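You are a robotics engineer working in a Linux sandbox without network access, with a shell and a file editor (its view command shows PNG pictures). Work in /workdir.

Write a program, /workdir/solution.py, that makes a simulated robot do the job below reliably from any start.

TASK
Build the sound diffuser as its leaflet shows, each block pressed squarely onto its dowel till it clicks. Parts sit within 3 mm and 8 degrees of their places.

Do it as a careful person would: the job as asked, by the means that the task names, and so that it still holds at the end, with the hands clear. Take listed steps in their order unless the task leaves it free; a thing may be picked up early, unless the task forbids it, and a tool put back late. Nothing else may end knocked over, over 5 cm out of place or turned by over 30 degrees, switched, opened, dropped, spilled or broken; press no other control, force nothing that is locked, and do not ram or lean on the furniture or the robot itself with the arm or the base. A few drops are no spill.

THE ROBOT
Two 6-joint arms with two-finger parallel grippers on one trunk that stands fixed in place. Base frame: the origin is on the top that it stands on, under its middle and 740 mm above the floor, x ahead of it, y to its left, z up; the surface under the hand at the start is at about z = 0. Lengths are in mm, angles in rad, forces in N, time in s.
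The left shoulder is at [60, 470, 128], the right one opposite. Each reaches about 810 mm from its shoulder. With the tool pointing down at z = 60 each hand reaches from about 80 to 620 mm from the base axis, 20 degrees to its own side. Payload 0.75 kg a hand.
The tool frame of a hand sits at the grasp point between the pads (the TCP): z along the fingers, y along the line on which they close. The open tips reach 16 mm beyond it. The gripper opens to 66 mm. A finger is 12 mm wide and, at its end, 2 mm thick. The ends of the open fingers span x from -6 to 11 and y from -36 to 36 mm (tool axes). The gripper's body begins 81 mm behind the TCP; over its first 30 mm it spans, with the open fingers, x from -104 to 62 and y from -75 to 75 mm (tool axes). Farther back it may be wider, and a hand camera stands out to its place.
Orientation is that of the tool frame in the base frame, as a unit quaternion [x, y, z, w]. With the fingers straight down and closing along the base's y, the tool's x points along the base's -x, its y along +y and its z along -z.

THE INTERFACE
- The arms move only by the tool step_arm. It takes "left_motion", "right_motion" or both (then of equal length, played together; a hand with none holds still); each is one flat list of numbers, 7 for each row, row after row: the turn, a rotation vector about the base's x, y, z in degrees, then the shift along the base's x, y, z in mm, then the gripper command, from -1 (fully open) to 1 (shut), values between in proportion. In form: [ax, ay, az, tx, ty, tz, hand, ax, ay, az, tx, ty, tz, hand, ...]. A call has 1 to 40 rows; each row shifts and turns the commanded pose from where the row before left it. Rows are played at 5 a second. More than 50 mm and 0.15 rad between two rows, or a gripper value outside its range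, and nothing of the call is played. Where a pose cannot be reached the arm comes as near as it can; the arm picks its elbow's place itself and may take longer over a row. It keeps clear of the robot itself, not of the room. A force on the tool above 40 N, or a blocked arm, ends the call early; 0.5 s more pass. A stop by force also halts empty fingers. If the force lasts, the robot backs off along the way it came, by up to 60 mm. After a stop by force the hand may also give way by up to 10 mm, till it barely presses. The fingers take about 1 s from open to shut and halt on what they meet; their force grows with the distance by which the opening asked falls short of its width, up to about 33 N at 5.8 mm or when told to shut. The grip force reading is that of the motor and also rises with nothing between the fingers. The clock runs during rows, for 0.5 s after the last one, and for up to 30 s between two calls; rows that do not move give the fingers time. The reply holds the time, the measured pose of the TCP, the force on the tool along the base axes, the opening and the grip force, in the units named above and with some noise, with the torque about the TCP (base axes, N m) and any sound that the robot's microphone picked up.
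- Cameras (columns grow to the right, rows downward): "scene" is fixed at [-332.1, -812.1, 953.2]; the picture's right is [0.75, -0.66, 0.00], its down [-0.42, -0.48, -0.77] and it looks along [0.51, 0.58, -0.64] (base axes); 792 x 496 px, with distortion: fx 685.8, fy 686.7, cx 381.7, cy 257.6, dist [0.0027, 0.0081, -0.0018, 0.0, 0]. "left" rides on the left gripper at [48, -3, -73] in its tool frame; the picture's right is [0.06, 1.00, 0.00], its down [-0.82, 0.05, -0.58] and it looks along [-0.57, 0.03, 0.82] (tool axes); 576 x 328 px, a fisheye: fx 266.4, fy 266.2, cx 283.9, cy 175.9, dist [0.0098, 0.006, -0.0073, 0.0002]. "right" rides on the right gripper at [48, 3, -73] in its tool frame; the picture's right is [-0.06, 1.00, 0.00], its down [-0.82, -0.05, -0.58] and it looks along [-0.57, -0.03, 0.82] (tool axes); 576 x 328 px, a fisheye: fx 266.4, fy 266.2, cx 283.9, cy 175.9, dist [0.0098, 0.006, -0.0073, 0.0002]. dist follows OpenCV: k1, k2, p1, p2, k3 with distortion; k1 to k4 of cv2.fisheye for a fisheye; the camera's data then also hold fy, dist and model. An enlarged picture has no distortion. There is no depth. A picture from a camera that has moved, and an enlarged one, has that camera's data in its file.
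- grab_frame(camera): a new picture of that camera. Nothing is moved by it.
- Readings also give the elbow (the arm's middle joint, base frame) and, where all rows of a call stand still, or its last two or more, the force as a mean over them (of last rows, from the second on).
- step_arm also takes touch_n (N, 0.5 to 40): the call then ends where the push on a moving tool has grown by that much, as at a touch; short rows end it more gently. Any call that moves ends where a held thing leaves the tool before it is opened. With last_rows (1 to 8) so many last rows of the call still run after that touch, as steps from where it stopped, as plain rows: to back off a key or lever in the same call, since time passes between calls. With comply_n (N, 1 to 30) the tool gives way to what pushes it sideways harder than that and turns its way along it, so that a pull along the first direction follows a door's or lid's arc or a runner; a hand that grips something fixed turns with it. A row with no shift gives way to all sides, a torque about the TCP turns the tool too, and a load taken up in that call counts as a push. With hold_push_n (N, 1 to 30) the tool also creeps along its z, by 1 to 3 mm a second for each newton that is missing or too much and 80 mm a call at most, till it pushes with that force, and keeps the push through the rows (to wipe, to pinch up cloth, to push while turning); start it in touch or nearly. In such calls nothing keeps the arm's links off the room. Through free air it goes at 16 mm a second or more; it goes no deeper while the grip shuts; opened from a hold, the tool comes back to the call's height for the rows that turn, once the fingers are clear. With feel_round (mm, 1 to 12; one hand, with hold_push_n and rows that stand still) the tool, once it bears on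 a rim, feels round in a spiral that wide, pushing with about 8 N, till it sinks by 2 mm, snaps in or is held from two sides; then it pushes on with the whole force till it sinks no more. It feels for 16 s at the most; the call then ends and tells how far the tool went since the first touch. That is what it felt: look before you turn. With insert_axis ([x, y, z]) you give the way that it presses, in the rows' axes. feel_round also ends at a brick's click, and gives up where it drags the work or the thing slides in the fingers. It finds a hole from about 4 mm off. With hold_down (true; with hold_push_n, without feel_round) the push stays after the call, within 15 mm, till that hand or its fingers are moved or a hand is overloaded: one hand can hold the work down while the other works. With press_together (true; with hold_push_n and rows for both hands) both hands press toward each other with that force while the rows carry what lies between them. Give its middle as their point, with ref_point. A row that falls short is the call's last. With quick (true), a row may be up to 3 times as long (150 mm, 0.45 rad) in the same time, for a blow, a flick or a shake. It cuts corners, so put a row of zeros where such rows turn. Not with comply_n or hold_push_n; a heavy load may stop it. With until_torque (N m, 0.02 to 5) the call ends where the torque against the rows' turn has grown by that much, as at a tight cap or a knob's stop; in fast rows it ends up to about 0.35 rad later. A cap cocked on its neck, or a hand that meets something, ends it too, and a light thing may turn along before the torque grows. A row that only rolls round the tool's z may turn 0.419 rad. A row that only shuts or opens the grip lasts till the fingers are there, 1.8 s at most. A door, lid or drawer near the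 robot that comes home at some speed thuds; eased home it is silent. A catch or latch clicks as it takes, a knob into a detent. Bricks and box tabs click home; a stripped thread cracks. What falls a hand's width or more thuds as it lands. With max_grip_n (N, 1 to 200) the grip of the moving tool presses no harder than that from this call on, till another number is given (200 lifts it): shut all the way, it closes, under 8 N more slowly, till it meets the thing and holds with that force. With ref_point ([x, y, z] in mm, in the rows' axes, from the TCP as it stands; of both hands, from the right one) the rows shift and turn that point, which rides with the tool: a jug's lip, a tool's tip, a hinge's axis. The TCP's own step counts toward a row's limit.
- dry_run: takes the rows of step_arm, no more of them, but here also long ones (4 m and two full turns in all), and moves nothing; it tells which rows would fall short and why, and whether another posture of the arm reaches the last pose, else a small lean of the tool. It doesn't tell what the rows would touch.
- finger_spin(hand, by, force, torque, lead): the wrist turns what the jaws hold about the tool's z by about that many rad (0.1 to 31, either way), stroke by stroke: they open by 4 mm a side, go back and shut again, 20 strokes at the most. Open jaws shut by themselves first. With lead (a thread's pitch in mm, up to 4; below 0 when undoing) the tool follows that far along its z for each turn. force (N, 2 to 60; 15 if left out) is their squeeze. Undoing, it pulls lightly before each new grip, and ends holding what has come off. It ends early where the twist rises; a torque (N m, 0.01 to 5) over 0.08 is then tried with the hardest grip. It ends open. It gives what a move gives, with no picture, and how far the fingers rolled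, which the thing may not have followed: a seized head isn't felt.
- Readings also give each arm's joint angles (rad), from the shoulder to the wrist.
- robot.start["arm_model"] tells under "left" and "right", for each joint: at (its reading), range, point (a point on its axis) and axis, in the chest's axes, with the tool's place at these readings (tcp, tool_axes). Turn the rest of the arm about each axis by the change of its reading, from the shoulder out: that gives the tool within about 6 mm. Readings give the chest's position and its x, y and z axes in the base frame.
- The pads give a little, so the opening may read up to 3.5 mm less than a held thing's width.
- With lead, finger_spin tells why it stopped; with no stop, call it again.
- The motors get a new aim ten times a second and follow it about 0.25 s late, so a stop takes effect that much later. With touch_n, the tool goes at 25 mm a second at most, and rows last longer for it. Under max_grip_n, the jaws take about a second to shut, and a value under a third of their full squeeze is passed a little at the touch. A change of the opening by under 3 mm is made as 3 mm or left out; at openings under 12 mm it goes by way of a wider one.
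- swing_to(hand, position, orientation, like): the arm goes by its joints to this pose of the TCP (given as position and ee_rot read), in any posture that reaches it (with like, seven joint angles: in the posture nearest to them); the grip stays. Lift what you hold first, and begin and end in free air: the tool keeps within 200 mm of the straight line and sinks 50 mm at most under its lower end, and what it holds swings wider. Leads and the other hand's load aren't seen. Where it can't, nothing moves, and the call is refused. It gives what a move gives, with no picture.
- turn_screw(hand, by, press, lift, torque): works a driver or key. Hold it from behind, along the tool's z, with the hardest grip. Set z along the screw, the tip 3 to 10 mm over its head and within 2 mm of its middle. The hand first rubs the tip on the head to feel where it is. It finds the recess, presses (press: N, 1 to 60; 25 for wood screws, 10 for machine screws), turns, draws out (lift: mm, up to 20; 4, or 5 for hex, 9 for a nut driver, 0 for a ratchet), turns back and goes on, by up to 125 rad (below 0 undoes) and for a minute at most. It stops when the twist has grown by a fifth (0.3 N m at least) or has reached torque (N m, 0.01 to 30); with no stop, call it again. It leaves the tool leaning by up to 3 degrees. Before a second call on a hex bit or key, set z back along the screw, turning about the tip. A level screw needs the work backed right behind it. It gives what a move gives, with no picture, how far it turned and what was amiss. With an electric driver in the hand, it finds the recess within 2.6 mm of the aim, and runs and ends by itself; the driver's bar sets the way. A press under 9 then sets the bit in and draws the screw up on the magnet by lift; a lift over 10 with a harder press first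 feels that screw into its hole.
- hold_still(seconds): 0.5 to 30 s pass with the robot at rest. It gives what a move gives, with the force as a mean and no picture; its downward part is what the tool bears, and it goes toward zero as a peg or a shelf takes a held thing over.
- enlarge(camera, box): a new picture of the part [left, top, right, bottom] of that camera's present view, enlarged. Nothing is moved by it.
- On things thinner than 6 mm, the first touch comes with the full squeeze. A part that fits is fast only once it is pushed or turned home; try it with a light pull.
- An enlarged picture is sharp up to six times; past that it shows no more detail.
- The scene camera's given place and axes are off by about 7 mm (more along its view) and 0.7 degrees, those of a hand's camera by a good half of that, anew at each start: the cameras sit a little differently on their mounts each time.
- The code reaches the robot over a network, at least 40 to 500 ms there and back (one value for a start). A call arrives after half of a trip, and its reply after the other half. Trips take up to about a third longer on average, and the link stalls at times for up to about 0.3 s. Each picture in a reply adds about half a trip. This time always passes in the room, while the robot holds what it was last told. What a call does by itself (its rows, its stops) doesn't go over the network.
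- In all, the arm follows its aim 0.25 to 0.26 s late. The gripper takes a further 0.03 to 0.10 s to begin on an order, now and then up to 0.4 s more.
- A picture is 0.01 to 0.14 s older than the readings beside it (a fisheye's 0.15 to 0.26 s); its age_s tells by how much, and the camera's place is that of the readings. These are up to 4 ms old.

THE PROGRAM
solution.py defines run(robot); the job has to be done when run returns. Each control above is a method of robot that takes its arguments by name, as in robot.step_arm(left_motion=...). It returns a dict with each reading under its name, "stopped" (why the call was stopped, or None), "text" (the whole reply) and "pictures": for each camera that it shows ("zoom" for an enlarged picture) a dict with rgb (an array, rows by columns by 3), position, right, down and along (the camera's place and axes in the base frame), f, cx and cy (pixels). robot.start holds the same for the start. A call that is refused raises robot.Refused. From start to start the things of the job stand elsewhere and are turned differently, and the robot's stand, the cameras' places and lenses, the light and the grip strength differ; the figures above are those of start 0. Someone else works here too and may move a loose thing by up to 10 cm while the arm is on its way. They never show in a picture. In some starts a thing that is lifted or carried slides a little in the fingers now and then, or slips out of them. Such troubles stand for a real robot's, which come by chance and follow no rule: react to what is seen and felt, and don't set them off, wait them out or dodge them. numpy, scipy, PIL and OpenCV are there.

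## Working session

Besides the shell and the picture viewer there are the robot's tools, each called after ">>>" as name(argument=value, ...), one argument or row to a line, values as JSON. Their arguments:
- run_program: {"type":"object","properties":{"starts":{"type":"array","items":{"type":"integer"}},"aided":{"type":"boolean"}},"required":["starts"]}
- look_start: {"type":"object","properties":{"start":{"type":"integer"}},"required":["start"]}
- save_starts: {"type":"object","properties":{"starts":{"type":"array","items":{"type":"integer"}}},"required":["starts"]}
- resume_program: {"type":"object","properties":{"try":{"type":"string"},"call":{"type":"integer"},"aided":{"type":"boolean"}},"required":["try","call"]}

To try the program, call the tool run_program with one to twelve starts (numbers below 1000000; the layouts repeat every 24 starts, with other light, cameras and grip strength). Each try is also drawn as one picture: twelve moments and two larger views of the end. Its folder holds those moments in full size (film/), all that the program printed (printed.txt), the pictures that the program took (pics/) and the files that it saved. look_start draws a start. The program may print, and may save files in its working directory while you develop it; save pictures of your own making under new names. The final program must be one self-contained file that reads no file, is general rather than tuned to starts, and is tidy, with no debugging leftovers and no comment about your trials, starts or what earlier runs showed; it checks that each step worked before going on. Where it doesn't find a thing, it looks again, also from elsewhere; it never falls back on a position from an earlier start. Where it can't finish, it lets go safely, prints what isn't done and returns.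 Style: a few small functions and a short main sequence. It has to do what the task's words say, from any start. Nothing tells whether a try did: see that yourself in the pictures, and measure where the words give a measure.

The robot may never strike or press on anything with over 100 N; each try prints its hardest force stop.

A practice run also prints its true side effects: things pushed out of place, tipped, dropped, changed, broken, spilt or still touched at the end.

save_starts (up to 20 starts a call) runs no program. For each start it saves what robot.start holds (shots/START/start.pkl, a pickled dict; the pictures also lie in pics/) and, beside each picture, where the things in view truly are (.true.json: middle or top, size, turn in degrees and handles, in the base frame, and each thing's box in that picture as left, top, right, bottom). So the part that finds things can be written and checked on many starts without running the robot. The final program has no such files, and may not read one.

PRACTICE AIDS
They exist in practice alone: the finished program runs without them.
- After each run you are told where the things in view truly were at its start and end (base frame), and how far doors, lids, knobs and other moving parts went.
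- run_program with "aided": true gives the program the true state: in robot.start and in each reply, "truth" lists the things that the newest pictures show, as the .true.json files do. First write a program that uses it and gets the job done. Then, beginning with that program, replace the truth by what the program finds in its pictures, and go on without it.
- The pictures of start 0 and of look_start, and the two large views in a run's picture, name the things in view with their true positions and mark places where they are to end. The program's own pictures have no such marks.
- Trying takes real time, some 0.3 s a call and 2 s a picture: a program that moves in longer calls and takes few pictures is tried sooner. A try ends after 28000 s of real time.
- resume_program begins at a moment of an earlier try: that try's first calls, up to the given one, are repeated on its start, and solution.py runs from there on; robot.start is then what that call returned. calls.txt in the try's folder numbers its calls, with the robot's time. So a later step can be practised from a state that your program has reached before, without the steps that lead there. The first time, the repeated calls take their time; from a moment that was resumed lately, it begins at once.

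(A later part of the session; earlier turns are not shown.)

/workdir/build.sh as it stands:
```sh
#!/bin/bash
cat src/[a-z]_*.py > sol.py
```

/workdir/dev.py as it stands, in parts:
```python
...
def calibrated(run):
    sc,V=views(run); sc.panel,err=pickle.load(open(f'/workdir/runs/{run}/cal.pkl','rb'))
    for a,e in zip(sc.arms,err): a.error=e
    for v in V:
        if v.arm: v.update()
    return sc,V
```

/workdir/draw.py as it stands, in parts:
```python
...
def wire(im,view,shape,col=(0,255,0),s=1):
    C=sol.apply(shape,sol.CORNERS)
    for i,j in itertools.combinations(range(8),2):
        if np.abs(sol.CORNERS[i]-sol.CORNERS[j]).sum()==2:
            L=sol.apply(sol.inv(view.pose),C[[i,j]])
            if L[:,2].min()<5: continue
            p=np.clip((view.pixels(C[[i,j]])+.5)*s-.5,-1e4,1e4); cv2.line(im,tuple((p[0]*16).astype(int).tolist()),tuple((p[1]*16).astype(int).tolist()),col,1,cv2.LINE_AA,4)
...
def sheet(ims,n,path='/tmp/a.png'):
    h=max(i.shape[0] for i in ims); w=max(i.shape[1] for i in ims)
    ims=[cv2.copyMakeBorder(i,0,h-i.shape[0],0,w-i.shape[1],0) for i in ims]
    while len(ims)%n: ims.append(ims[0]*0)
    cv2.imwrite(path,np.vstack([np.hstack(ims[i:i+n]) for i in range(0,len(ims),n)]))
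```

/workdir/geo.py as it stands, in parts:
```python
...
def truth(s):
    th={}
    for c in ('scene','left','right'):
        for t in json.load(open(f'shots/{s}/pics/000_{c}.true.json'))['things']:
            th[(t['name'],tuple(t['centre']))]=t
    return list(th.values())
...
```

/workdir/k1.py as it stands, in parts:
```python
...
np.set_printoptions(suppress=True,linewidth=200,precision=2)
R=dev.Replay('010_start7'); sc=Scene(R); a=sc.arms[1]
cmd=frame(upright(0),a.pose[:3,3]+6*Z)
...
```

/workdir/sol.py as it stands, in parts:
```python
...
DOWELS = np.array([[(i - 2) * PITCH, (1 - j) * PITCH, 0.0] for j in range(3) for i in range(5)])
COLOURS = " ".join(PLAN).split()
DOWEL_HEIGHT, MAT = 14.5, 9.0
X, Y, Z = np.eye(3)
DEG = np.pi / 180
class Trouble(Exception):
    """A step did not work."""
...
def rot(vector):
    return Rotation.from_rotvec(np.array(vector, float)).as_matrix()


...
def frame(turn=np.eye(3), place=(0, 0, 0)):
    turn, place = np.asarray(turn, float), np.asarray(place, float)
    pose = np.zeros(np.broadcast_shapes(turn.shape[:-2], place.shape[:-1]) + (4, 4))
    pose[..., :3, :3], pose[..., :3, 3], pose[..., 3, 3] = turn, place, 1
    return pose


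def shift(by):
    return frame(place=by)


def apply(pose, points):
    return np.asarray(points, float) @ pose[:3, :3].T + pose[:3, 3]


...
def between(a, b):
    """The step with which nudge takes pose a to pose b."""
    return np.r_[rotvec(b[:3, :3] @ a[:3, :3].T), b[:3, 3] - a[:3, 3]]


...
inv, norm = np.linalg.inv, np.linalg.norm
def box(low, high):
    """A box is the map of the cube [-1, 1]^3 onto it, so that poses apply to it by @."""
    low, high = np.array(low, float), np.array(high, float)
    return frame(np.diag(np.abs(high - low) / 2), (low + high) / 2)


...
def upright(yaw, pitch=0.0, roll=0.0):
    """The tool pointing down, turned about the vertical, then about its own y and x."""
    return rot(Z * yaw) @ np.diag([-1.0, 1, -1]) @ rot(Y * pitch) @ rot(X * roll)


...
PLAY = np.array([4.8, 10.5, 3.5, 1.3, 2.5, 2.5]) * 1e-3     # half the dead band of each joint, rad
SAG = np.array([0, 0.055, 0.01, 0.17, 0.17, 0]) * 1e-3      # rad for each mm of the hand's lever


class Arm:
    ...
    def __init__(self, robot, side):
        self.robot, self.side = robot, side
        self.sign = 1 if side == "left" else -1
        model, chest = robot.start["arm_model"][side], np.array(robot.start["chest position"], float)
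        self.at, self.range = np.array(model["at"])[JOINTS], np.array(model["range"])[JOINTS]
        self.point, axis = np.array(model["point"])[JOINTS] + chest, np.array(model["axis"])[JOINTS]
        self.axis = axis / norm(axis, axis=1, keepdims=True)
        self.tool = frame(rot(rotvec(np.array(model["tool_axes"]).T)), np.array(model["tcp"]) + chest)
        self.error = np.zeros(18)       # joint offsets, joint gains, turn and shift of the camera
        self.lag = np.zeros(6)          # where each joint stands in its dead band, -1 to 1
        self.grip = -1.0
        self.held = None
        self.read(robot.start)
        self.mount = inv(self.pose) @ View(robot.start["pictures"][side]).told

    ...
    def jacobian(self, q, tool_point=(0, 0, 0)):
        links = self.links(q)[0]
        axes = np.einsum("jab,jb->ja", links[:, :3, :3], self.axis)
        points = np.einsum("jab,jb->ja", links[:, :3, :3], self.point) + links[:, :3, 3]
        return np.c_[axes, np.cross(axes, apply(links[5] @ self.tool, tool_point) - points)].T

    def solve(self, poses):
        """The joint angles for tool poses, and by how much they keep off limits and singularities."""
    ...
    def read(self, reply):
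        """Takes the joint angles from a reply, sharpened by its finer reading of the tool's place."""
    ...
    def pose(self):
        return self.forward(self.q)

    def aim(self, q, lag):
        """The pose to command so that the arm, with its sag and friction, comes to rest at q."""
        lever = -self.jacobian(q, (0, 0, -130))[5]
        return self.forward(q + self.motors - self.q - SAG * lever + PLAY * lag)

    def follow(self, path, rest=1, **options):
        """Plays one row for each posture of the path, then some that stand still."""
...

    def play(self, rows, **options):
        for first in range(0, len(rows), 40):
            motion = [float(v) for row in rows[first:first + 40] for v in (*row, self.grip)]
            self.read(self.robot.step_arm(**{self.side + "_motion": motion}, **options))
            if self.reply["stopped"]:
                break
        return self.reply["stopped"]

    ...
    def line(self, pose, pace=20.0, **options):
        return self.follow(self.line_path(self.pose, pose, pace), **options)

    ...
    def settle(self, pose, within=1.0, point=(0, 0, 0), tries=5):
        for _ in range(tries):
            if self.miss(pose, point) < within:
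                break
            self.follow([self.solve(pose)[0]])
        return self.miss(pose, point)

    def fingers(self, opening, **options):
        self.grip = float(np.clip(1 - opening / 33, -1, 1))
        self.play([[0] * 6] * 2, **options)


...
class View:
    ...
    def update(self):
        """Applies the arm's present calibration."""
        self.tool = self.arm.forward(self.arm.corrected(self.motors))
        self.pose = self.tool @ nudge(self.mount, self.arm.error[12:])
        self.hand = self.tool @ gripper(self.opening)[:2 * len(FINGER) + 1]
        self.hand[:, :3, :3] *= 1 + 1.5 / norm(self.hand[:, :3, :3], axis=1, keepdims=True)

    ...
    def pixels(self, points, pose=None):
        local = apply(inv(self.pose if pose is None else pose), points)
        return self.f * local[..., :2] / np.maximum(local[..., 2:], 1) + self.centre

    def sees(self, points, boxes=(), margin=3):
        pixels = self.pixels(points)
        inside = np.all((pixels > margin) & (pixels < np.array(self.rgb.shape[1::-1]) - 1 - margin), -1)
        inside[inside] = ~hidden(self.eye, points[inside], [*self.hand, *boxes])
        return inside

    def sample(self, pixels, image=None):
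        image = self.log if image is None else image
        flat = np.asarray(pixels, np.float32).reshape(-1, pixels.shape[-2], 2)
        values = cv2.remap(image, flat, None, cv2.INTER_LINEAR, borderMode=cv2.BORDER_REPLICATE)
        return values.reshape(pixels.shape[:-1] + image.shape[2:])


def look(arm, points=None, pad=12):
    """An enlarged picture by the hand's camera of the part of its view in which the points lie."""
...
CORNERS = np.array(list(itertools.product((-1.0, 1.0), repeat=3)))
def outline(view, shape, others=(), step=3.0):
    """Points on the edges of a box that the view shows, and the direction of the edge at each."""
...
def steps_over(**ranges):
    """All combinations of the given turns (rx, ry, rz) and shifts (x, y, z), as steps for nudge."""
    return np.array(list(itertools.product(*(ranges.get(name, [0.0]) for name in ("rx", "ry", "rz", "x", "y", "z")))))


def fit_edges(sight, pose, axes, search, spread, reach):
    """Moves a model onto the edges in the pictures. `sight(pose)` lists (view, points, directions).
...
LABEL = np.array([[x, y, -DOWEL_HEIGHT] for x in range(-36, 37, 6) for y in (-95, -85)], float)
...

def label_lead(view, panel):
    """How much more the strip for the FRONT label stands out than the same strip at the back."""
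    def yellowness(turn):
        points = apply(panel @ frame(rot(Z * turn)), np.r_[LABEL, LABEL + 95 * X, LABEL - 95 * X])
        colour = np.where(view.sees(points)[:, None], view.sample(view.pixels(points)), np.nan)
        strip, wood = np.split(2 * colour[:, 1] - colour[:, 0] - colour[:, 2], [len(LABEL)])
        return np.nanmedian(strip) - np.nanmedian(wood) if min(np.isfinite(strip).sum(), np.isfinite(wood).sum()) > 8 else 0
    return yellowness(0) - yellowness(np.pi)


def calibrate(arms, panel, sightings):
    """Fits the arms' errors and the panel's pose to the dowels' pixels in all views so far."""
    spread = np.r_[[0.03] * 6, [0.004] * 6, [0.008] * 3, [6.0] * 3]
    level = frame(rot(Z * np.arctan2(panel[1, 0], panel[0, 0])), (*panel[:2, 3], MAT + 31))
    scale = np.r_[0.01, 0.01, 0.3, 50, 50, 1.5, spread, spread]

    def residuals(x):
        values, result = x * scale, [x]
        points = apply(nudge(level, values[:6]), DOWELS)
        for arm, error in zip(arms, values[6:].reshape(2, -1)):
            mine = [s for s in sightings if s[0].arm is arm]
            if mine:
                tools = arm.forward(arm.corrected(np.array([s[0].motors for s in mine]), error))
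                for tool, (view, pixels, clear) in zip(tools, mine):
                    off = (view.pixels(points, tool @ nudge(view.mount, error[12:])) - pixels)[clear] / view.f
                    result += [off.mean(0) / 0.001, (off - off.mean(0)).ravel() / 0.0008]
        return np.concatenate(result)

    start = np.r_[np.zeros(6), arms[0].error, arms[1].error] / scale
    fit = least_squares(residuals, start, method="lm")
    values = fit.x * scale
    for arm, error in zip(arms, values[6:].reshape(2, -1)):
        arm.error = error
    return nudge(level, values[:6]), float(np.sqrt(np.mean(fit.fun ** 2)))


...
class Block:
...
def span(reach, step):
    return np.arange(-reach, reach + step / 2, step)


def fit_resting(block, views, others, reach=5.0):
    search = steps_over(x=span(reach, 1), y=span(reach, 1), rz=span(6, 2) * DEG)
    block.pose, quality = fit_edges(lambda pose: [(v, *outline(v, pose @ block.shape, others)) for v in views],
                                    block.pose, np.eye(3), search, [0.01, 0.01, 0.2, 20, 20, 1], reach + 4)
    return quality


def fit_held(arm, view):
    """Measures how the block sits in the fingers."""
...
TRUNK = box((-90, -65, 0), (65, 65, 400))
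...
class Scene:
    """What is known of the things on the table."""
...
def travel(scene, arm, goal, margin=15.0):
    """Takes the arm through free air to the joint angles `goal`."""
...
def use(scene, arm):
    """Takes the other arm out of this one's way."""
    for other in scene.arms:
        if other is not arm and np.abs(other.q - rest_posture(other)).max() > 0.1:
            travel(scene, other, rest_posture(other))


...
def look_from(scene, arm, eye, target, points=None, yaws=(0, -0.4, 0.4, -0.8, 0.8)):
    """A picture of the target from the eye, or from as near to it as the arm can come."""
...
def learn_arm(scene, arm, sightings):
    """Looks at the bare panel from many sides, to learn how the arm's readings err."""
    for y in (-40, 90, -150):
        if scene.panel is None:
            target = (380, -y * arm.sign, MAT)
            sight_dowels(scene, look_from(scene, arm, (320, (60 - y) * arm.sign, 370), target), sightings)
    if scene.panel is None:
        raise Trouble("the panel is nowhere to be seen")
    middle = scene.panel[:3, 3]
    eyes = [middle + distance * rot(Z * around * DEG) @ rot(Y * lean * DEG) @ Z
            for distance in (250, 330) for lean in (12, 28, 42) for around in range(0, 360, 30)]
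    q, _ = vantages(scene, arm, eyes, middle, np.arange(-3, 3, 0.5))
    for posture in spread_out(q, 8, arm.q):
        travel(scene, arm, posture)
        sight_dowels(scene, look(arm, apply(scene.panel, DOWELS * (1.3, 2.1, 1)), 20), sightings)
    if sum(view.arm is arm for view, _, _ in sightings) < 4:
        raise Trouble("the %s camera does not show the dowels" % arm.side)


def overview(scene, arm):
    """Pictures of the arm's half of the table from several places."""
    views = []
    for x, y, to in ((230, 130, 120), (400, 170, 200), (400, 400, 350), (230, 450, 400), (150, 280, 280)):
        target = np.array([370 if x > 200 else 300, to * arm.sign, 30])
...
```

```bash
cd /workdir && python3 - <<'E'
s=open('src/b_arm.py').read()
s=s.replace('''# rad for each mm of the hand's lever
''','''# rad for each mm of the hand's lever
STIFFNESS = np.array([60, 265, 227, 12, 40, 12]) * 1e3      # N mm for each rad
''')
s=s.replace('''        self.grip = -1.0
''','''        self.strain = np.zeros(6)       # how far each joint is commanded beyond its place, to press
        self.grip = -1.0
''')
s=s.replace("- SAG * lever + PLAY * lag)","- SAG * lever + PLAY * lag + self.strain)")
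s=s.replace('''    def play(self, rows''','''    def press(self, force, point, count=3):
        """Changes the force with which a point of the tool bears on what it touches."""
        strain = self.jacobian(self.q, point)[3:].T @ force / STIFFNESS
        poses = []
        for self.strain in np.linspace(self.strain, strain, count + 1):
            poses.append(self.aim(self.q, self.lag))
        return self.play([between(a, b) / np.repeat([DEG, 1], 3) for a, b in zip(poses, poses[1:])] + [[0] * 6] * 2)

    def play(self, rows''')
open('src/b_arm.py','w').write(s)
E
./build.sh
cat > solution.py <<'E'
import sys; sys.path.insert(0,'/workdir')
from sol import *; import dev,pickle,draw
np.set_printoptions(suppress=True,linewidth=200,precision=1)
def run(robot):
    robot=dev.Rec(robot); sc=Scene(robot); S=[]; ims=[]; out=open('out.txt','w')
    P=lambda *a: print(*a,file=out,flush=True)
    arm=sc.arms[1]; use(sc,arm); learn_arm(sc,arm,S)
    pickle.dump((sc.panel,[a.error for a in sc.arms]),open('cal.pkl','wb'))
    sc.obstacles=lambda but=(): np.array([TRUNK,box((-200,-1000,-100),(900,1000,100))])
    def say(tag):
        r=arm.reply; extra=[l for l in r['text'].split('\n') if not l.startswith(('left_','right_','chest','time','left joints'))]
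        B=inv(sc.panel)@arm.pose@arm.grasp
        hole=apply(B,[0,0,-b.length/2])-DOWELS[d]
        P(robot.n,tag,round(r['time'],1),'hole',hole,'tilt',B[:2,2]*57,'F',arm.force,'gap',arm.opening,r['stopped'] or '',extra or '',[k for k in r if 'sound' in k] or '')
    T=robot.start['truth']
    whites=sorted([t for t in T if 'white' in t['name']],key=lambda t:t['centre'][1])
    teal=[t for t in T if 'teal' in t['name'] and t['tilt']<5 and t['centre'][1]>0][0]
    black=[t for t in T if 'black' in t['name'] and t['tilt']<5 and t['centre'][1]>0][0]
    near=np.argsort(norm(apply(sc.panel,DOWELS)[:,:2]-(60,470),axis=1))
    for t,d,off,mode in zip(whites+[teal,black],near[[0,3,4,11,2]],((0,0),(2,0),(0,3.5),(0,0),(0,0)),'pfftc'):
        b=Block(t['name'].split()[0],frame(rot(Z*t['yaw']*DEG),t['centre']),True)
        v=look_from(sc,arm,b.place+(-100,0,220),b.place,apply(b.solid,CORNERS*1.6))
        P('fit',mode,fit_resting(b,[v],[],10),b.place-t['centre'])
        yaw=(np.arctan2(b.pose[1,0],b.pose[0,0])+np.pi/4)%(np.pi/2)-np.pi/4
        pitch=30*DEG*(mode=='t')
        Rg=upright(yaw,pitch)
        if Rg[0,2]<-.01: Rg=upright(yaw,-pitch)
        G=frame(Rg,b.place+Z*(b.length/2-(2 if mode in 'pf' else 5 if mode=='t' else 0)))
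        if mode in 'tc': G=G@shift((0,0,-4*(mode=='t')))
        travel(sc,arm,arm.solve(shift(Z*50)@G)[0]); arm.settle(shift(Z*50)@G); arm.line(G,15); P('settle',arm.settle(G))
        arm.grasp=inv(arm.pose)@b.pose; arm.fingers(0); arm.held=b; say('grip')
        arm.line(shift(Z*110)@G)
        arm.grasp[1,3]=0; g0=arm.grasp.copy()
        v=look(arm,apply(arm.pose@arm.grasp@b.shape,CORNERS*1.2)); P('held',fit_held(arm,v),between(g0,arm.grasp)*[57,57,57,1,1,1])
        im=draw.img(v); draw.wire(im,v,v.tool@arm.grasp@b.shape); ims.append(im)
        seat=sc.panel@shift(DOWELS[d]+Z*b.length/2+[*off,0])
        Ts=[seat@frame(rot(Z*k*np.pi/2))@inv(arm.grasp) for k in range(4)]
        T0=max(Ts,key=lambda T:arm.solve(T)[1]-T[0,0]*.1); hole=apply(arm.grasp,[0,0,-b.length/2])
        travel(sc,arm,arm.solve(shift(Z*80)@T0)[0]); arm.line(shift(Z*12)@T0,15); say('12')
        for z in (9,6,4,2.5): arm.follow([arm.solve(shift(Z*z)@T0)[0]]); say(str(z))
        if mode=='f':
            arm.play([[0]*6]*3,hold_push_n=25,feel_round=4,insert_axis=[0,0,-1]); say('feel')
            if 'click' not in arm.reply['text']: arm.play([[0]*6]*20,hold_push_n=30); say('push')
        else:
            for z in (0,-2,-5,-9,-12): arm.follow([arm.solve(shift(Z*z)@T0)[0]]); say(str(z))
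            if mode=='c':
                arm.fingers(56); arm.held=None; say('open'); arm.line(shift(Z*12)@T0); arm.fingers(0); arm.line(shift(Z*4)@T0,3); say('touch'); hole=(0,0,16)
            for f in (5,10,15,20,25,30,35,40):
                arm.press(-Z*f,hole); say('press %d'%f)
                if arm.reply['stopped'] or 'click' in arm.reply['text']: break
            arm.press(Z*0,hole); say('relax')
        v=look(arm,apply(arm.pose@arm.grasp@b.shape,CORNERS*1.2))
        im=draw.img(v); draw.wire(im,v,v.tool@arm.grasp@b.shape); ims.append(im)
        arm.fingers(60); arm.held=None; say('open'); arm.line(shift(Z*70)@arm.pose); arm.fingers(66)
        v=look(arm); b.pose=seat@shift([-off[0],-off[1],-DOWEL_HEIGHT]); im=draw.img(v); draw.wire(im,v,b.solid); ims.append(im); draw.sheet([cv2.resize(i,(300,300),interpolation=cv2.INTER_AREA) for i in ims],6,'s.png')
E
```

```text
(no output)
```

>>> run_program(
  starts=[7],
  aided=true,
)

```text
start 7: the program crashed; ended at 225 s after 132 calls; force stops 12, the hardest at 62 N; side effects: none; picture: runs/011_start7/film.png
truly, at the start (base frame, mm): diffuser panel middle [397.0, 11.0, 25.0], turned -180.0 degrees; red diffuser block middle [499.0, 315.0, 31.0], turned -14.0 degrees; yellow diffuser block middle [410.0, -264.0, 34.0], turned -93.0 degrees; black diffuser block middle [489.0, 413.0, 31.0], turned 77.0 degrees; white diffuser block middle [288.0, 224.0, 24.0], turned 95.0 degrees; teal diffuser block middle [460.0, -187.0, 31.0], turned -79.0 degrees; white diffuser block middle [338.0, 400.0, 24.0], turned 103.0 degrees; black diffuser block middle [472.0, -282.0, 31.0], turned -79.0 degrees; teal diffuser block middle [405.0, 308.0, 44.0], turned -96.0 degrees; red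 diffuser block middle [446.0, -393.0, 31.0], turned -102.0 degrees; yellow diffuser block middle [364.0, -375.0, 34.0], turned 107.0 degrees; teal diffuser block middle [271.0, -331.0, 31.0], turned -46.0 degrees; white diffuser block middle [259.0, 324.0, 24.0], turned -130.0 degrees; yellow diffuser block middle [313.0, -168.0, 34.0], turned -172.0 degrees; black diffuser block middle [481.0, 224.0, 64.0], turned -84.0 degrees; red diffuser block middle [463.0, 149.0, 31.0], turned 167.0 degrees
truly, at the end (base frame, mm): diffuser panel middle [343.0, 398.0, 71.0], turned -167.0 degrees; red diffuser block middle [501.0, 318.0, 31.0], turned -15.0 degrees; yellow diffuser block middle [410.0, -264.0, 34.0], turned -93.0 degrees; black diffuser block middle [493.0, 407.0, 31.0], turned 85.0 degrees; white diffuser block middle [208.0, 455.0, 15.0], turned 86.0 degrees; teal diffuser block middle [460.0, -187.0, 31.0], turned -56.0 degrees; white diffuser block middle [369.0, 380.0, 24.0], turned 117.0 degrees; black diffuser block middle [472.0, -283.0, 31.0], turned -79.0 degrees; teal diffuser block middle [420.0, 305.0, 48.0], turned -98.0 degrees; red diffuser block middle [446.0, -393.0, 31.0], turned -104.0 degrees; yellow diffuser block middle [364.0, -375.0, 34.0], turned 107.0 degrees; teal diffuser block middle [271.0, -332.0, 31.0], turned -45.0 degrees; white diffuser block middle [286.0, 244.0, 24.0], turned -136.0 degrees; yellow diffuser block middle [313.0, -169.0, 34.0], turned -172.0 degrees; black diffuser block middle [471.0, 241.0, 51.0], turned -88.0 degrees; red diffuser block middle [464.0, 148.0, 31.0], turned 162.0 degrees
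Traceback (most recent call last):
  File "solution.py", line 39, in run
    travel(sc,arm,arm.solve(shift(Z*80)@T0)[0]); arm.line(shift(Z*12)@T0,15); say('12')
                                                 ~~~~~~~~^^^^^^^^^^^^^^^^^^^
  File "/workdir/sol.py", line 259, in line
    return self.follow(self.line_path(self.pose, pose, pace), **options)
                       ~~~~~~~~~~~~~~^^^^^^^^^^^^^^^^^^^^^^^
  File "/workdir/sol.py", line 255, in line_path
    raise Trouble("the arm cannot reach that far")
sol.Trouble: the arm cannot reach that far
```

```bash
cd /workdir && cut -c1-260 runs/011_start7/out.txt | head -50
```

```text
fit p 0.7528938018648472 [-7.5 -1.7 -0.3]
settle 0.17337551165649817
33 grip 64.4 hole [-15.8 176.9 -32.9] tilt [ 0.2 -0.3] F [-0.3  0.9  3.5] gap 43.2   
held 0.6675672942953363 [ 0.  -0.9  0.1 -1.1 -0.2 -1.2]
37 12 70.8 hole [ 2.3 -3.9 13.9] tilt [-0.4  0.6] F [ 0.3 -1.3  3.2] gap 43.2   
38 9 71.8 hole [-0.1  0.3  9.1] tilt [ 0.  -0.2] F [ 5.4 -9.7 -1.1] gap 43.2   
39 6 72.8 hole [-0.3  0.5  5.4] tilt [-0.1  0. ] F [ 0.9 -1.9  3.1] gap 43.2   
40 4 73.8 hole [-0.3  0.8  4.3] tilt [-0.  -0.1] F [-5.1  7.4 -0.5] gap 43.2   
41 2.5 74.8 hole [-0.5  1.1  2.1] tilt [ 0.1 -0.3] F [-4.7  7.5  0.8] gap 43.2   
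42 0 75.7 hole [ 0.8 -1.1 -0.2] tilt [-0.1  0.1] F [-0.1  0.4  2. ] gap 43.2   
43 -2 76.7 hole [ 0.7 -1.1 -0.3] tilt [-0.1  0.1] F [ 3.3 -6.8 -0.9] gap 43.2   
44 -5 77.7 hole [ 1.1  0.2 -5.4] tilt [0.2 0.4] F [ 1.  -1.6  4. ] gap 43.2   
45 -9 78.8 hole [ 1.1  0.3 -8.1] tilt [-0.3  0. ] F [ 1.8 -1.5  4. ] gap 43.2   
46 -12 79.8 hole [  0.8   0.3 -11.6] tilt [-0.  -0.1] F [-0.6  3.3  2.9] gap 43.2   
47 press 5 81.4 hole [  0.8   0.4 -13.9] tilt [ 0.1 -0.1] F [-1.3  5.7  4.4] gap 43.2   
48 press 10 83.0 hole [  0.6   0.4 -14.2] tilt [ 0.1 -0.1] F [ 4.5 -4.5 13.5] gap 43.2   
49 press 15 84.6 hole [  0.5   0.2 -14.5] tilt [ 0.1 -0.1] F [ 3.1 -1.1 16.3] gap 43.2   
50 press 20 86.2 hole [  0.6   0.3 -14.6] tilt [-0.  -0.1] F [ 4.7 -3.2 20.8] gap 43.2   
51 press 25 87.8 hole [  0.6   0.2 -14.6] tilt [-0.1 -0. ] F [ 1.9 -1.  25. ] gap 43.2   
52 press 30 89.4 hole [  0.4   0.2 -15.1] tilt [-0.1  0. ] F [ 1.4  1.1 27.9] gap 43.2   
53 press 35 91.0 hole [  0.4   0.2 -15.6] tilt [-0.1  0. ] F [ 5.1 -5.5 32.3] gap 43.2   
54 press 40 92.7 hole [ -0.5   0.5 -19.2] tilt [ 0.1 -0.2] F [ 5.8 -6.  32.1] gap 42.9   
55 relax 94.3 hole [ -1.5   1.7 -18.9] tilt [ 0.4 -0.6] F [ 2.7 -1.2 -2.4] gap 42.9   
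57 open 95.8 hole [ -5.1   2.1 -18.7] tilt [ 0.7 -1. ] F [ 1.1 -2.6 -0.9] gap 59.8   
fit f 0.7126597338171253 [-5.5 -2.1 -1.3]
settle 0.8114870477401754
69 grip 111.2 hole [-134.3  276.2  -32.2] tilt [-0.4  0.1] F [ 5.9 -3.8 -0.7] gap 0.0   
held 0.04970329266597375 [ 0.   5.8 -0.  -5.9 -0.7 -5.1]
73 12 118.9 hole [ 3.9 -5.1 15.2] tilt [-0.4  0.3] F [ 0.6 -1.7  4. ] gap 0.0   
74 9 119.9 hole [-0.1  0.6  5.9] tilt [ 0.3 -0.3] F [  8.8 -14.3  -0.4] gap 0.0   
75 6 120.9 hole [2.7 0.3 6.6] tilt [-0.3  0.2] F [  6.6 -10.   -1.2] gap 0.0   
76 4 121.8 hole [2.2 0.2 6.4] tilt [-0.2  0.3] F [-1.   3.5  1.2] gap 0.0   
77 2.5 122.9 hole [1.  1.8 1.1] tilt [ 0.4 -0.5] F [-7.7 12.3 -1.3] gap 0.0   
78 feel 129.0 hole [ -2.2  -8.4 -17.7] tilt [-0.7  1.7] F [ 1.9 -3.4  2. ] gap 0.0 stopped in row 3 (left hand): it sank and bears again, or is held from two sides; the commanded pose is now the measured one ['the left tool went since the first touch: [-5.6, -
79 push 132.8 hole [  7.  -21.5 -17. ] tilt [-2.9  4.8] F [-0.5  0.3 -0.7] gap 0.0 stopped in row 17 (left hand): the force on the tool passed its limit at 40 N (the readings are from after the stop); the commanded pose is now the measured one ['stops so far: 
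81 open 138.8 hole [  6.  -24.4 -15.4] tilt [-3.2  5.1] F [-1.1  1.8 -1.3] gap 27.0  ['stops so far: 1, the hardest at 40 N'] 
fit f 0.039573751990262404 [ -2.1 -10.1   0. ]
settle 25.75954907467336
99 grip 165.0 hole [ -3.3 389.5 -28.8] tilt [-0.6  0. ] F [-2.1  0.3  5.1] gap 0.0  ['stops so far: 9, the hardest at 62 N'] 
held 0.374526016906725 [-0.  -7.8  0.   2.4  0.6 -3.5]
103 12 172.4 hole [1.  2.  7.1] tilt [-0.   0.2] F [ 4.7 -6.2  1.9] gap 0.0  ['stops so far: 9, the hardest at 62 N'] 
104 9 173.4 hole [ 0.4  4.5 10.7] tilt [-0.1 -0.1] F [  7.7 -11.1  -0.4] gap 0.0  ['stops so far: 9, the hardest at 62 N'] 
105 6 174.4 hole [1.7 2.1 9.7] tilt [-0.5  0.4] F [ 2.3 -2.1  3.8] gap 0.0  ['stops so far: 9, the hardest at 62 N'] 
106 4 175.4 hole [-1.3  3.6  3.2] tilt [0.2 0.2] F [-2.5  5.4  1.5] gap 0.0  ['stops so far: 9, the hardest at 62 N'] 
107 2.5 176.4 hole [-1.2  5.6  0.7] tilt [ 0.3 -0.5] F [-7.2 11.9 -2.2] gap 0.0  ['stops so far: 9, the hardest at 62 N'] 
108 feel 189.0 hole [  0.4   3.5 -75.5] tilt [-0.2 -0.1] F [ 1.2 -1.7  2.5] gap 0.0  ['stops so far: 9, the hardest at 62 N'] 
109 push 193.6 hole [  9.2 -10.2 -87.9] tilt [-1.8  2.4] F [-11.4  17.4  33.4] gap 0.0  ['stops so far: 9, the hardest at 62 N'] 
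111 open 196.2 hole [ 17.5  -9.  -85.2] tilt [-2.4  2.7] F [ 3.  -1.5  2.1] gap 59.8  ["left hand out of reach, approached as far as the arm can: row 1 (row 1: the arm can't take that pose from this posture; short by 0.0 mm and 0.07 rad)", 'stops so far: 9, th
fit t 0.06636657548990539 [ 6.3 -8.4 -0.1]
settle 16.97818300208933
```

View /workdir/runs/011_start7/film.png

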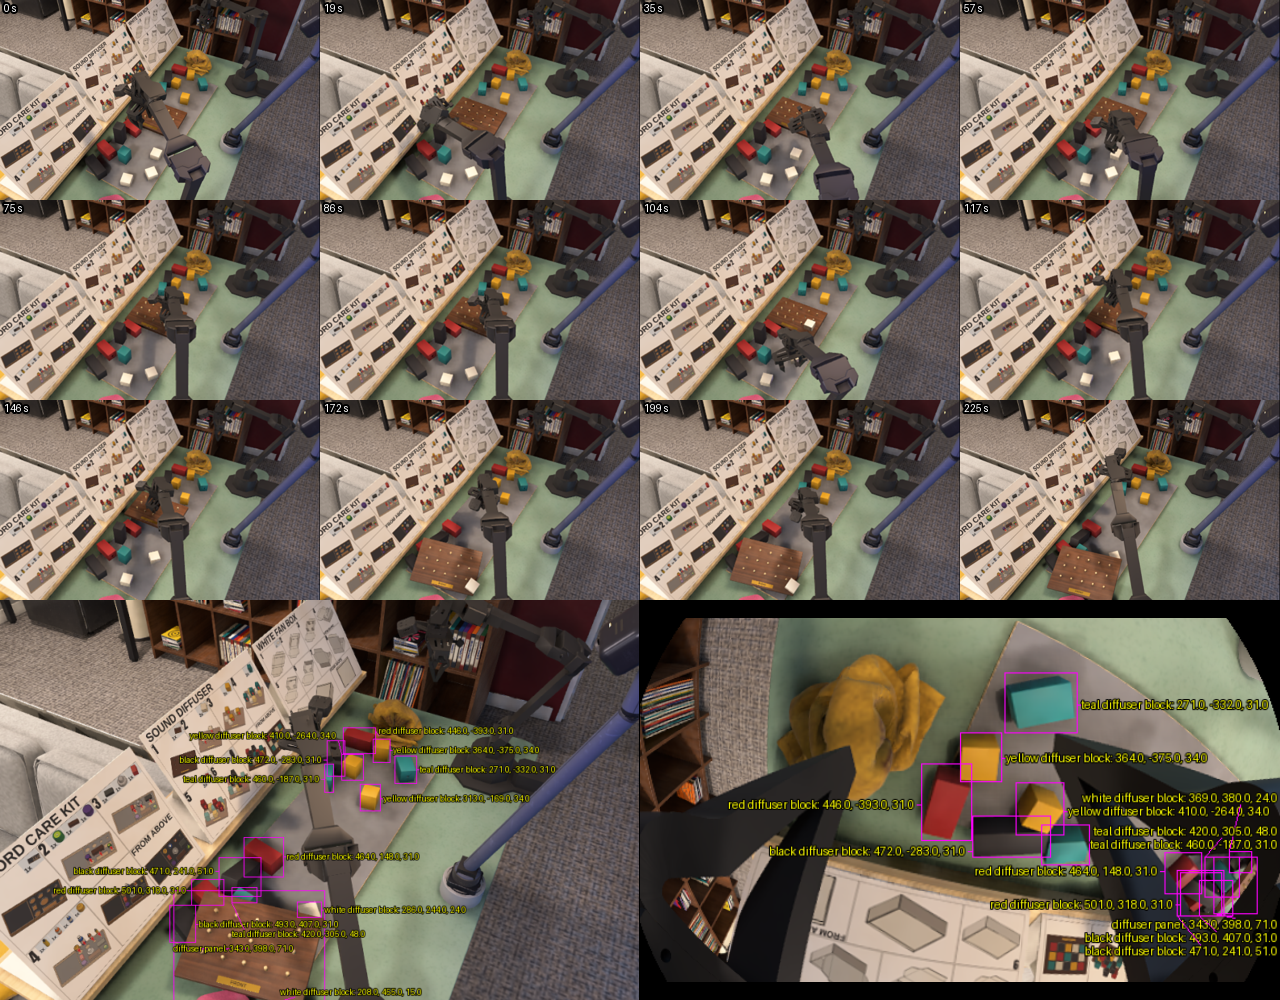

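```bash
cd /workdir && python3 - <<'E'
import dev
L=dev.read('011_start7')
print(L[54][2]['text']); print(L[54][2].keys())
import re
for i,(n,k,r) in enumerate(L):
    t=r.get('text','')
    if re.search('click|sound|heard|thud|micro',t): print(i,[l for l in t.split('\n') if re.search('click|sound|heard|thud|micro',l)])
print(L[78][2]['text'])
E
sed -n 45,60p runs/011_start7/calls.txt | cut -c1-200
```

```text
time: 92.7
left_position: [300.4, 43.2, 45.9]
left_ee_rot: [-0.003, 1.0, -0.007, 0.006]
left_ft_force: [5.8, -6.0, 32.1]
left_mean force: [4.59, -5.35, 31.5]
left_ft_torque: [0.02, 0.36, -0.01]
left_finger_gap: 42.9
left_grasp_force: 31.4
left_joint angles: [1.059, 0.545, 0.0, 1.395, -0.003, 1.185, 1.065]
left_elbow: [161.0, 290.0, 353.9]
right_position: [266.0, -441.0, 300.4]
right_ee_rot: [-0.2, 0.98, 0.002, 0.001]
right_ft_force: [-0.4, 0.3, 0.1]
right_mean force: [0.24, -0.1, 0.07]
right_ft_torque: [0.0, 0.02, 0.04]
right_finger_gap: 66.0
right_grasp_force: 0.1
right_joint angles: [0.138, -0.468, 0.0, 1.777, 0.003, 1.831, -0.267]
right_elbow: [-20.9, -480.8, 423.0]
left joints allow a turn about the tool's z of: [4.014, -1.92]
chest position: [-0.1, 0.1, 128.0]
chest axes: [[1.0, 0.0, 0.0003], [0.0, 1.0, 0.0], [-0.0003, 0.0, 1.0]]
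dict_keys(['stopped', 'text', 'time', 'left_position', 'left_ee_rot', 'left_ft_force', 'left_mean force', 'left_ft_torque', 'left_finger_gap', 'left_grasp_force', 'left_joint angles', 'left_elbow', 'right_position', 'right_ee_rot', 'right_ft_force', 'right_mean force', 'right_ft_torque', 'right_finger_gap', 'right_grasp_force', 'right_joint angles', 'right_elbow', "left joints allow a turn about the tool's z of", 'chest position', 'chest axes', 'truth', 'pictures'])
time: 129.0
left_position: [385.5, 35.9, 44.3]
left_ee_rot: [-0.001, 0.997, -0.025, 0.075]
left_ft_force: [1.9, -3.4, 2.0]
left_mean force: [-0.74, 1.08, 9.78]
left_ft_torque: [0.04, 0.19, -0.03]
left_finger_gap: 0.0
left_grasp_force: 23.3
left_joint angles: [0.962, 0.656, 0.0, 1.211, -0.103, 1.15, 0.998]
left_elbow: [192.0, 280.9, 329.1]
right_position: [265.9, -441.0, 300.5]
right_ee_rot: [-0.2, 0.98, 0.002, 0.001]
right_ft_force: [0.1, 0.5, -0.8]
right_mean force: [0.08, -0.03, 0.05]
right_ft_torque: [0.01, 0.0, 0.02]
right_finger_gap: 66.0
right_grasp_force: 0.0
right_joint angles: [0.138, -0.468, 0.0, 1.777, 0.003, 1.831, -0.265]
right_elbow: [-20.9, -480.8, 423.0]
left joints allow a turn about the tool's z of: [4.014, -1.92]
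the left tool went since the first touch: [-5.6, -6.4, -12.2]
chest position: [-0.1, 0.1, 128.0]
chest axes: [[1.0, 0.0, 0.0], [0.0, 1.0, 0.0], [0.0, 0.0, 1.0]]
stopped in row 3 (left hand): it sank and bears again, or is held from two sides; the commanded pose is now the measured one
45 78.8 s step_arm
46 79.8 s step_arm
47 81.4 s step_arm
48 83.0 s step_arm
49 84.6 s step_arm
50 86.2 s step_arm
51 87.8 s step_arm
52 89.4 s step_arm
53 91.0 s step_arm
54 92.7 s step_arm
55 94.3 s step_arm
56 94.4 s enlarge
57 95.8 s step_arm
58 97.4 s step_arm
59 98.4 s step_arm
60 98.5 s enlarge
```

View /workdir/runs/011_start7/s.png

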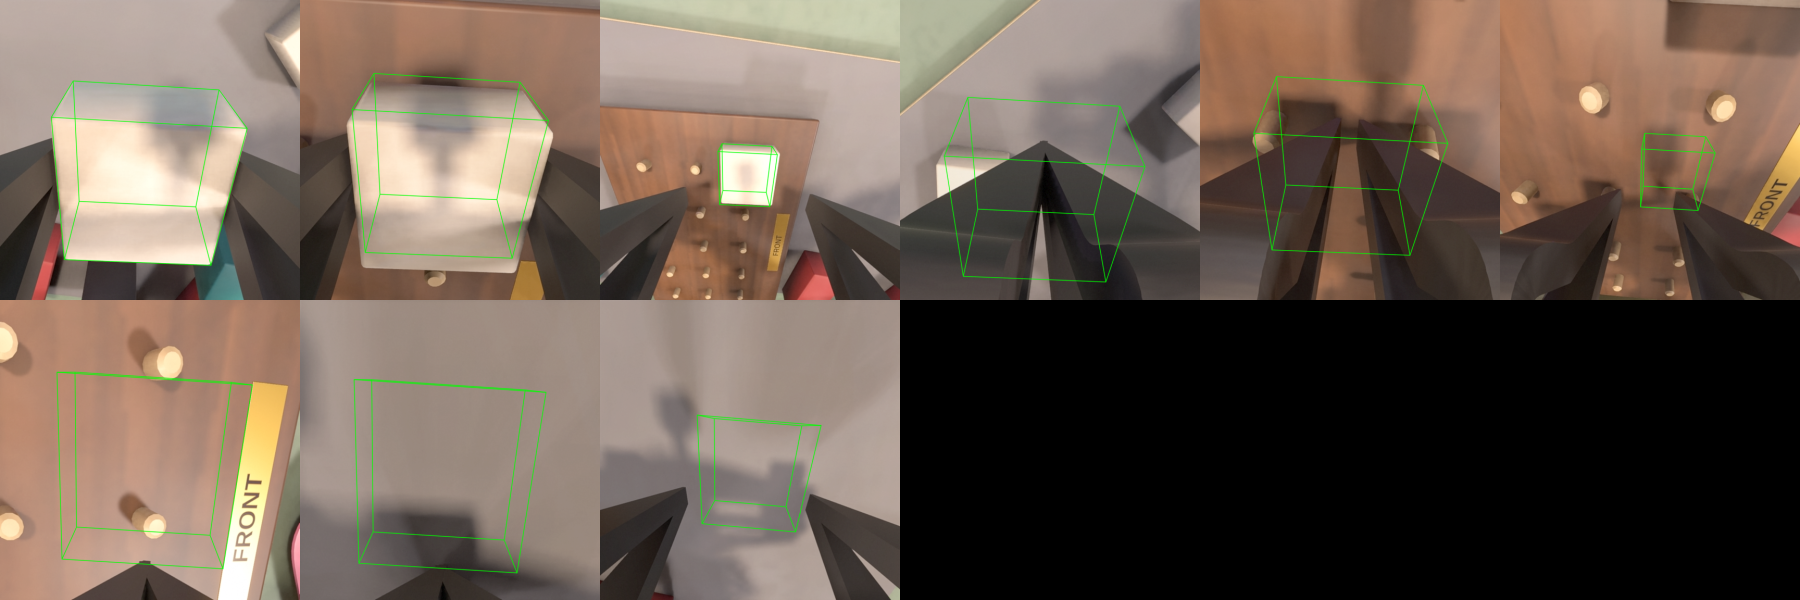

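```bash
cd /workdir && cat > k2.py <<'E'
import sys; sys.path.insert(0,'/workdir')
from sol import *; import dev,draw
np.set_printoptions(suppress=True,linewidth=200,precision=2)
ims=[]
for run,call,d in (('011_start7',60,0),('010_start7',134,6)):
    sc,V=dev.calibrated(run); print([v.call for v in V])
    P=sc.panel
    if label_lead(V[0],P)<0: P=P@frame(rot(Z*np.pi))
    cal=V[:9]
    # top edges of the board, one by one
    for name,a,b in (('back',(-130,87),(130,87)),('front',(-130,-103),(130,-103)),('l',(-135,-98),(-135,80)),('r',(135,-98),(135,80))):
        pts=np.c_[np.linspace(a,b,60),np.full(60,-14.5)]; al=(pts[-1]-pts[0])/norm(pts[-1]-pts[0])
        def sight(pose):
            out=[]
            for v in cal:
                p=apply(pose,pts); ok=v.sees(p)
                out.append((v,p[ok],np.tile(pose[:3,:3]@al,(ok.sum(),1))))
            return out
        q,w=fit_edges(sight,P,P[:3,:3],steps_over(),[1e-4,1e-4,1e-4,5,5,5],3)
        print(name,(inv(P)@q)[:3,3],w)
    v=[v for v in V if v.call==call][0]
    b=Block('white',sc.panel@shift(DOWELS[d]+Z*(15-14.5)))
    q,w=fit_edges(lambda pose:[(v,*outline(v,pose@b.shape,step=1.5))],b.pose,P[:3,:3],steps_over(x=span(2,.5),y=span(2,.5),z=span(3,.5)),[.01,.01,.1,3,3,5],6)
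    print('block',(inv(sc.panel)@q)[:3,3]-DOWELS[d]-15*Z,w)
    im=draw.img(v); c=v.pixels(q[:3,3]).astype(int); ims.append(cv2.resize(im[max(c[1]-110,0):c[1]+110,c[0]-110:c[0]+110],None,fx=3,fy=3,interpolation=cv2.INTER_CUBIC))
draw.sheet(ims,2)
E
python3 k2.py
```

```text
[3, 5, 7, 9, 11, 14, 16, 18, 20, 23, 35, 56, 60, 62, 71, 80, 84, 86, 101, 110, 114, 116, 131]
back [-0.    0.36 -0.64] 0.7365849241569409
front [-0.   -0.09  0.04] 0.5913508822799569
l [0.26 0.   0.51] 0.691132244300413
r [-0.88 -0.    1.75] 0.640773829379289
block [ -1.15   1.64 -14.18] 0.812559701108299
[3, 5, 7, 9, 11, 14, 16, 18, 20, 23, 33, 42, 59, 61, 69, 80, 97, 99, 106, 117, 134]
back [-0.    0.14 -0.22] 0.8935026826616234
front [-0.    0.16  0.8 ] 0.6303779586446867
l [ 0.27 -0.    0.54] 0.8784594063017904
r [-0.67 -0.    1.67] 0.8365814206899069
block [  0.96  -0.19 -13.42] 0.7312677119299783
```

```bash
cd /workdir && ls pics start0/pics runs/003_start0/pics | head -40
```

```text
pics:

runs/003_start0/pics:
000_left.json
000_left.png
000_right.json
000_right.png
000_scene.json
000_scene.png
001_zoom.json
001_zoom.png
002_zoom.json
002_zoom.png
003_zoom.json
003_zoom.png
004_zoom.json
004_zoom.png

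start0/pics:
000_left.json
000_left.png
000_right.json
000_right.png
000_scene.json
000_scene.png
```

View /workdir/runs/003_start0/pics/001_zoom.png

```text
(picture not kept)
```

```bash
cd /workdir
python3 - <<'E'
import sys; sys.path.insert(0,'/workdir')
from sol import *; import geo
np.set_printoptions(suppress=True,linewidth=200,precision=0)
for s in range(24):
    p=[t for t in geo.truth(s) if 'panel' in t['name']][0]
    P=frame(rot(Z*p['yaw']*DEG),p['centre'])@shift((0,8,15))
    W=apply(P,DOWELS[[3,5,11]])
    print(s,p['yaw'],norm(W[:,:2]-(60,470),axis=1),norm(W[:,:2]-(60,-470),axis=1))
E
```

```text
0 26.0 [603. 645. 689.] [557. 414. 436.]
1 176.0 [700. 729. 665.] [369. 495. 498.]
2 -90.0 [701. 560. 575.] [504. 580. 517.]
3 -90.0 [701. 560. 575.] [504. 580. 517.]
4 93.0 [454. 592. 583.] [675. 588. 653.]
5 -175.0 [664. 692. 628.] [475. 610. 605.]
6 -88.0 [632. 492. 505.] [556. 639. 576.]
7 -180.0 [590. 634. 569.] [517. 639. 645.]
8 -177.0 [687. 705. 642.] [402. 535. 532.]
9 171.0 [583. 638. 573.] [482. 587. 604.]
10 11.0 [481. 465. 523.] [685. 566. 556.]
11 10.0 [603. 605. 659.] [561. 432. 431.]
12 -90.0 [618. 482. 490.] [577. 666. 603.]
13 -90.0 [689. 549. 563.] [511. 589. 525.]
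14 -90.0 [615. 479. 486.] [583. 672. 610.]
15 90.0 [616. 758. 742.] [521. 456. 521.]
16 89.0 [489. 629. 617.] [605. 512. 577.]
17 -90.0 [701. 560. 575.] [504. 580. 517.]
18 129.0 [592. 716. 664.] [451. 467. 518.]
19 -2.0 [581. 535. 598.] [635. 525. 507.]
20 -1.0 [601. 573. 633.] [571. 459. 443.]
21 -89.0 [614. 476. 486.] [573. 660. 598.]
22 158.0 [608. 684. 620.] [440. 524. 551.]
23 -90.0 [618. 482. 490.] [577. 666. 603.]
```

```bash
cd /workdir && python3 - <<'E'
s=open('src/d_panel.py').read()
a=s.index('def label_lead'); b=s.index('def calibrate')
s=s[:a]+'''def label_lead(view, panel):
    """How much more the strip for the FRONT label stands out than the same strip at the back."""
    def contrast(turn):
        points = apply(panel @ frame(rot(Z * turn)), np.r_[LABEL, LABEL + 85 * X, LABEL - 85 * X, LABEL + 20 * Y])
        green = np.where(view.sees(points), view.sample(view.pixels(points))[:, 1], np.nan)
        strip, wood = np.split(green, [len(LABEL)])
        if min(np.isfinite(strip).sum(), np.isfinite(wood).sum()) < 8:
            return 0.0
        return np.nanmedian(strip) - np.nanmedian(wood)
    return contrast(0) - contrast(np.pi)


'''+s[b:]
open('src/d_panel.py','w').write(s)
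s=open('src/a_geo.py').read()
s=s.replace("DOWEL_HEIGHT, MAT = 14.5, 9.0","DOWEL_HEIGHT, MAT = 13.5, 9.0")
open('src/a_geo.py','w').write(s)
s=open('src/g_survey.py').read()
s=s.replace('''        raise Trouble("the %s camera does not show the dowels" % arm.side)
''','''        raise Trouble("the %s camera does not show the dowels" % arm.side)
    for view, _, _ in sightings:
        view.update()
    if sum(label_lead(view, scene.panel) for view, _, _ in sightings) < 0:
        scene.panel = scene.panel @ frame(rot(Z * np.pi))
        sightings[:] = [(view, pixels[::-1], clear[::-1]) for view, pixels, clear in sightings]
''')
open('src/g_survey.py','w').write(s)
E
./build.sh; cat > k3.py <<'E'
import sys; sys.path.insert(0,'/workdir')
from sol import *; import dev
np.set_printoptions(suppress=True,linewidth=200,precision=2)
for run in ('011_start7','008_start1','008_start4'):
    sc,V=dev.calibrated(run); print(np.arctan2(sc.panel[1,0],sc.panel[0,0])/DEG,np.array([label_lead(v,sc.panel) for v in V[:20] if v.arm]))
E
python3 k3.py
cat > solution.py <<'E'
import sys; sys.path.insert(0,'/workdir')
from sol import *; import dev,pickle,draw
np.set_printoptions(suppress=True,linewidth=200,precision=1)
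def run(robot):
    robot=dev.Rec(robot); sc=Scene(robot); S=[]; ims=[]; out=open('out.txt','w')
    P=lambda *a: print(*a,file=out,flush=True)
    arm=sc.arms[1]; use(sc,arm); learn_arm(sc,arm,S)
    pickle.dump((sc.panel,[a.error for a in sc.arms]),open('cal.pkl','wb'))
    sc.obstacles=lambda but=(): np.array([TRUNK,box((-200,-1000,-100),(900,1000,100))])
    def say(tag):
        r=arm.reply; extra=[l for l in r['text'].split('\n') if not l.startswith(('left_','right_','chest','time','left joints'))]
        B=inv(sc.panel)@arm.pose@arm.grasp
        hole=apply(B,[0,0,-b.length/2])-DOWELS[d]
        P(robot.n,tag,round(r['time'],1),'hole',hole,'tilt',B[:2,2]*57,'F',arm.force,'gap',arm.opening,extra or '')
    T=robot.start['truth']
    whites=sorted([t for t in T if 'white' in t['name']],key=lambda t:t['centre'][1])
    for t,d,off,mode in zip(whites,(5,11,0),((0,0),(2.5,0),(0,0)),'pfp'):
        b=Block(t['name'].split()[0],frame(rot(Z*t['yaw']*DEG),t['centre']),True)
        for attempt in range(2):
            v=look_from(sc,arm,b.place+(-60,0,220),b.place)
            now=[u for u in robot.last['truth'] if 'white' in u['name'] and u['centre'][2]<30]
            u=min(now,key=lambda u:norm(np.array(u['centre'])-b.place)); b.pose=frame(rot(Z*u['yaw']*DEG),u['centre'])
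            w=fit_resting(b,[v],[],10); P('fit',mode,w,b.place-u['centre'])
            yaw=(np.arctan2(b.pose[1,0],b.pose[0,0])+np.pi/4)%(np.pi/2)-np.pi/4
            G=frame(upright(yaw),b.place+Z*(b.length/2-2))
            travel(sc,arm,arm.solve(shift(Z*50)@G)[0]); arm.settle(shift(Z*50)@G); arm.line(G,15); P('settle',arm.settle(G))
            arm.grasp=inv(arm.pose)@b.pose; arm.fingers(0); say('grip')
            if 42<arm.opening<45: break
            arm.fingers(66); arm.line(shift(Z*110)@G)
        else: return
        arm.held=b; arm.line(shift(Z*110)@G)
        arm.grasp[1,3]=0; g0=arm.grasp.copy()
        v=look(arm,apply(arm.pose@arm.grasp@b.shape,CORNERS*1.2)); P('held',fit_held(arm,v),between(g0,arm.grasp)*[57,57,57,1,1,1])
        seat=sc.panel@shift(DOWELS[d]+Z*b.length/2+[*off,0])
        Ts=[seat@frame(rot(Z*k*np.pi/2))@inv(arm.grasp) for k in range(4)]
        T0=max(Ts,key=lambda T:arm.solve(T)[1]-T[0,0]*.1); hole=apply(arm.grasp,[0,0,-b.length/2])
        travel(sc,arm,arm.solve(shift(Z*80)@T0)[0]); arm.line(shift(Z*12)@T0,15); say('12')
        if arm.opening<40: return
        for z in (9,6,4,2.5): arm.follow([arm.solve(shift(Z*z)@T0)[0]]); say(str(z))
        if mode=='f':
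            arm.play([[0]*6]*3,hold_push_n=25,feel_round=4,insert_axis=[0,0,-1]); say('feel')
        else:
            for z in (0,-2,-5,-9,-12): arm.follow([arm.solve(shift(Z*z)@T0)[0]]); say(str(z))
            for f in (5,10,15,20,25,30):
                arm.press(-Z*f,hole); say('press %d'%f)
                if arm.reply['stopped'] or 'click' in arm.reply['text']: break
            arm.press(Z*0,hole); say('relax')
        if 'click' not in open('out.txt').read().split('held')[-1]:
            arm.fingers(56); arm.held=None; say('open'); arm.line(shift(Z*14)@T0); arm.fingers(0); arm.settle(shift(Z*12)@T0); arm.line(shift(Z*4)@T0,3); say('touch'); hole=(0,0,16)
            for f in (10,20,25,30,35,40,45):
                arm.press(-Z*f,hole); say('press %d'%f)
                if arm.reply['stopped'] or 'click' in arm.reply['text']: break
            if arm.reply['stopped']: arm.strain*=0
            else: arm.press(Z*0,hole); say('relax')
            arm.line(shift(Z*30)@arm.pose)
        arm.fingers(60); arm.held=None; say('open'); arm.line(shift(Z*70)@arm.pose); arm.fingers(66)
        v=look(arm); b.pose=seat@shift([-off[0],-off[1],-DOWEL_HEIGHT]); im=draw.img(v); draw.wire(im,v,b.solid); ims.append(im); draw.sheet(ims,3,'s.png')
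E
```

```text
-0.09531905030209825 [-0.2  -0.32 -0.13 -0.6  -0.25 -0.06 -0.14 -0.2  -0.38  0.    0.    0.   -0.47  0.    0.    0.   -0.04  0.    0.    0.  ]
176.80234545055487 [0.49 1.22 0.6  0.07 0.49 0.5  0.5  0.9  0.15 0.18 0.54 0.75 0.38 0.39 0.14 0.38 0.16 0.32 0.04 0.78]
92.96219936910862 [ 0.21  0.09  0.29 -0.01 -0.2   0.03  0.28 -0.05  0.27  0.15 -0.09  0.    0.    0.    0.   -0.07  0.02  0.   -0.02  0.07]
```

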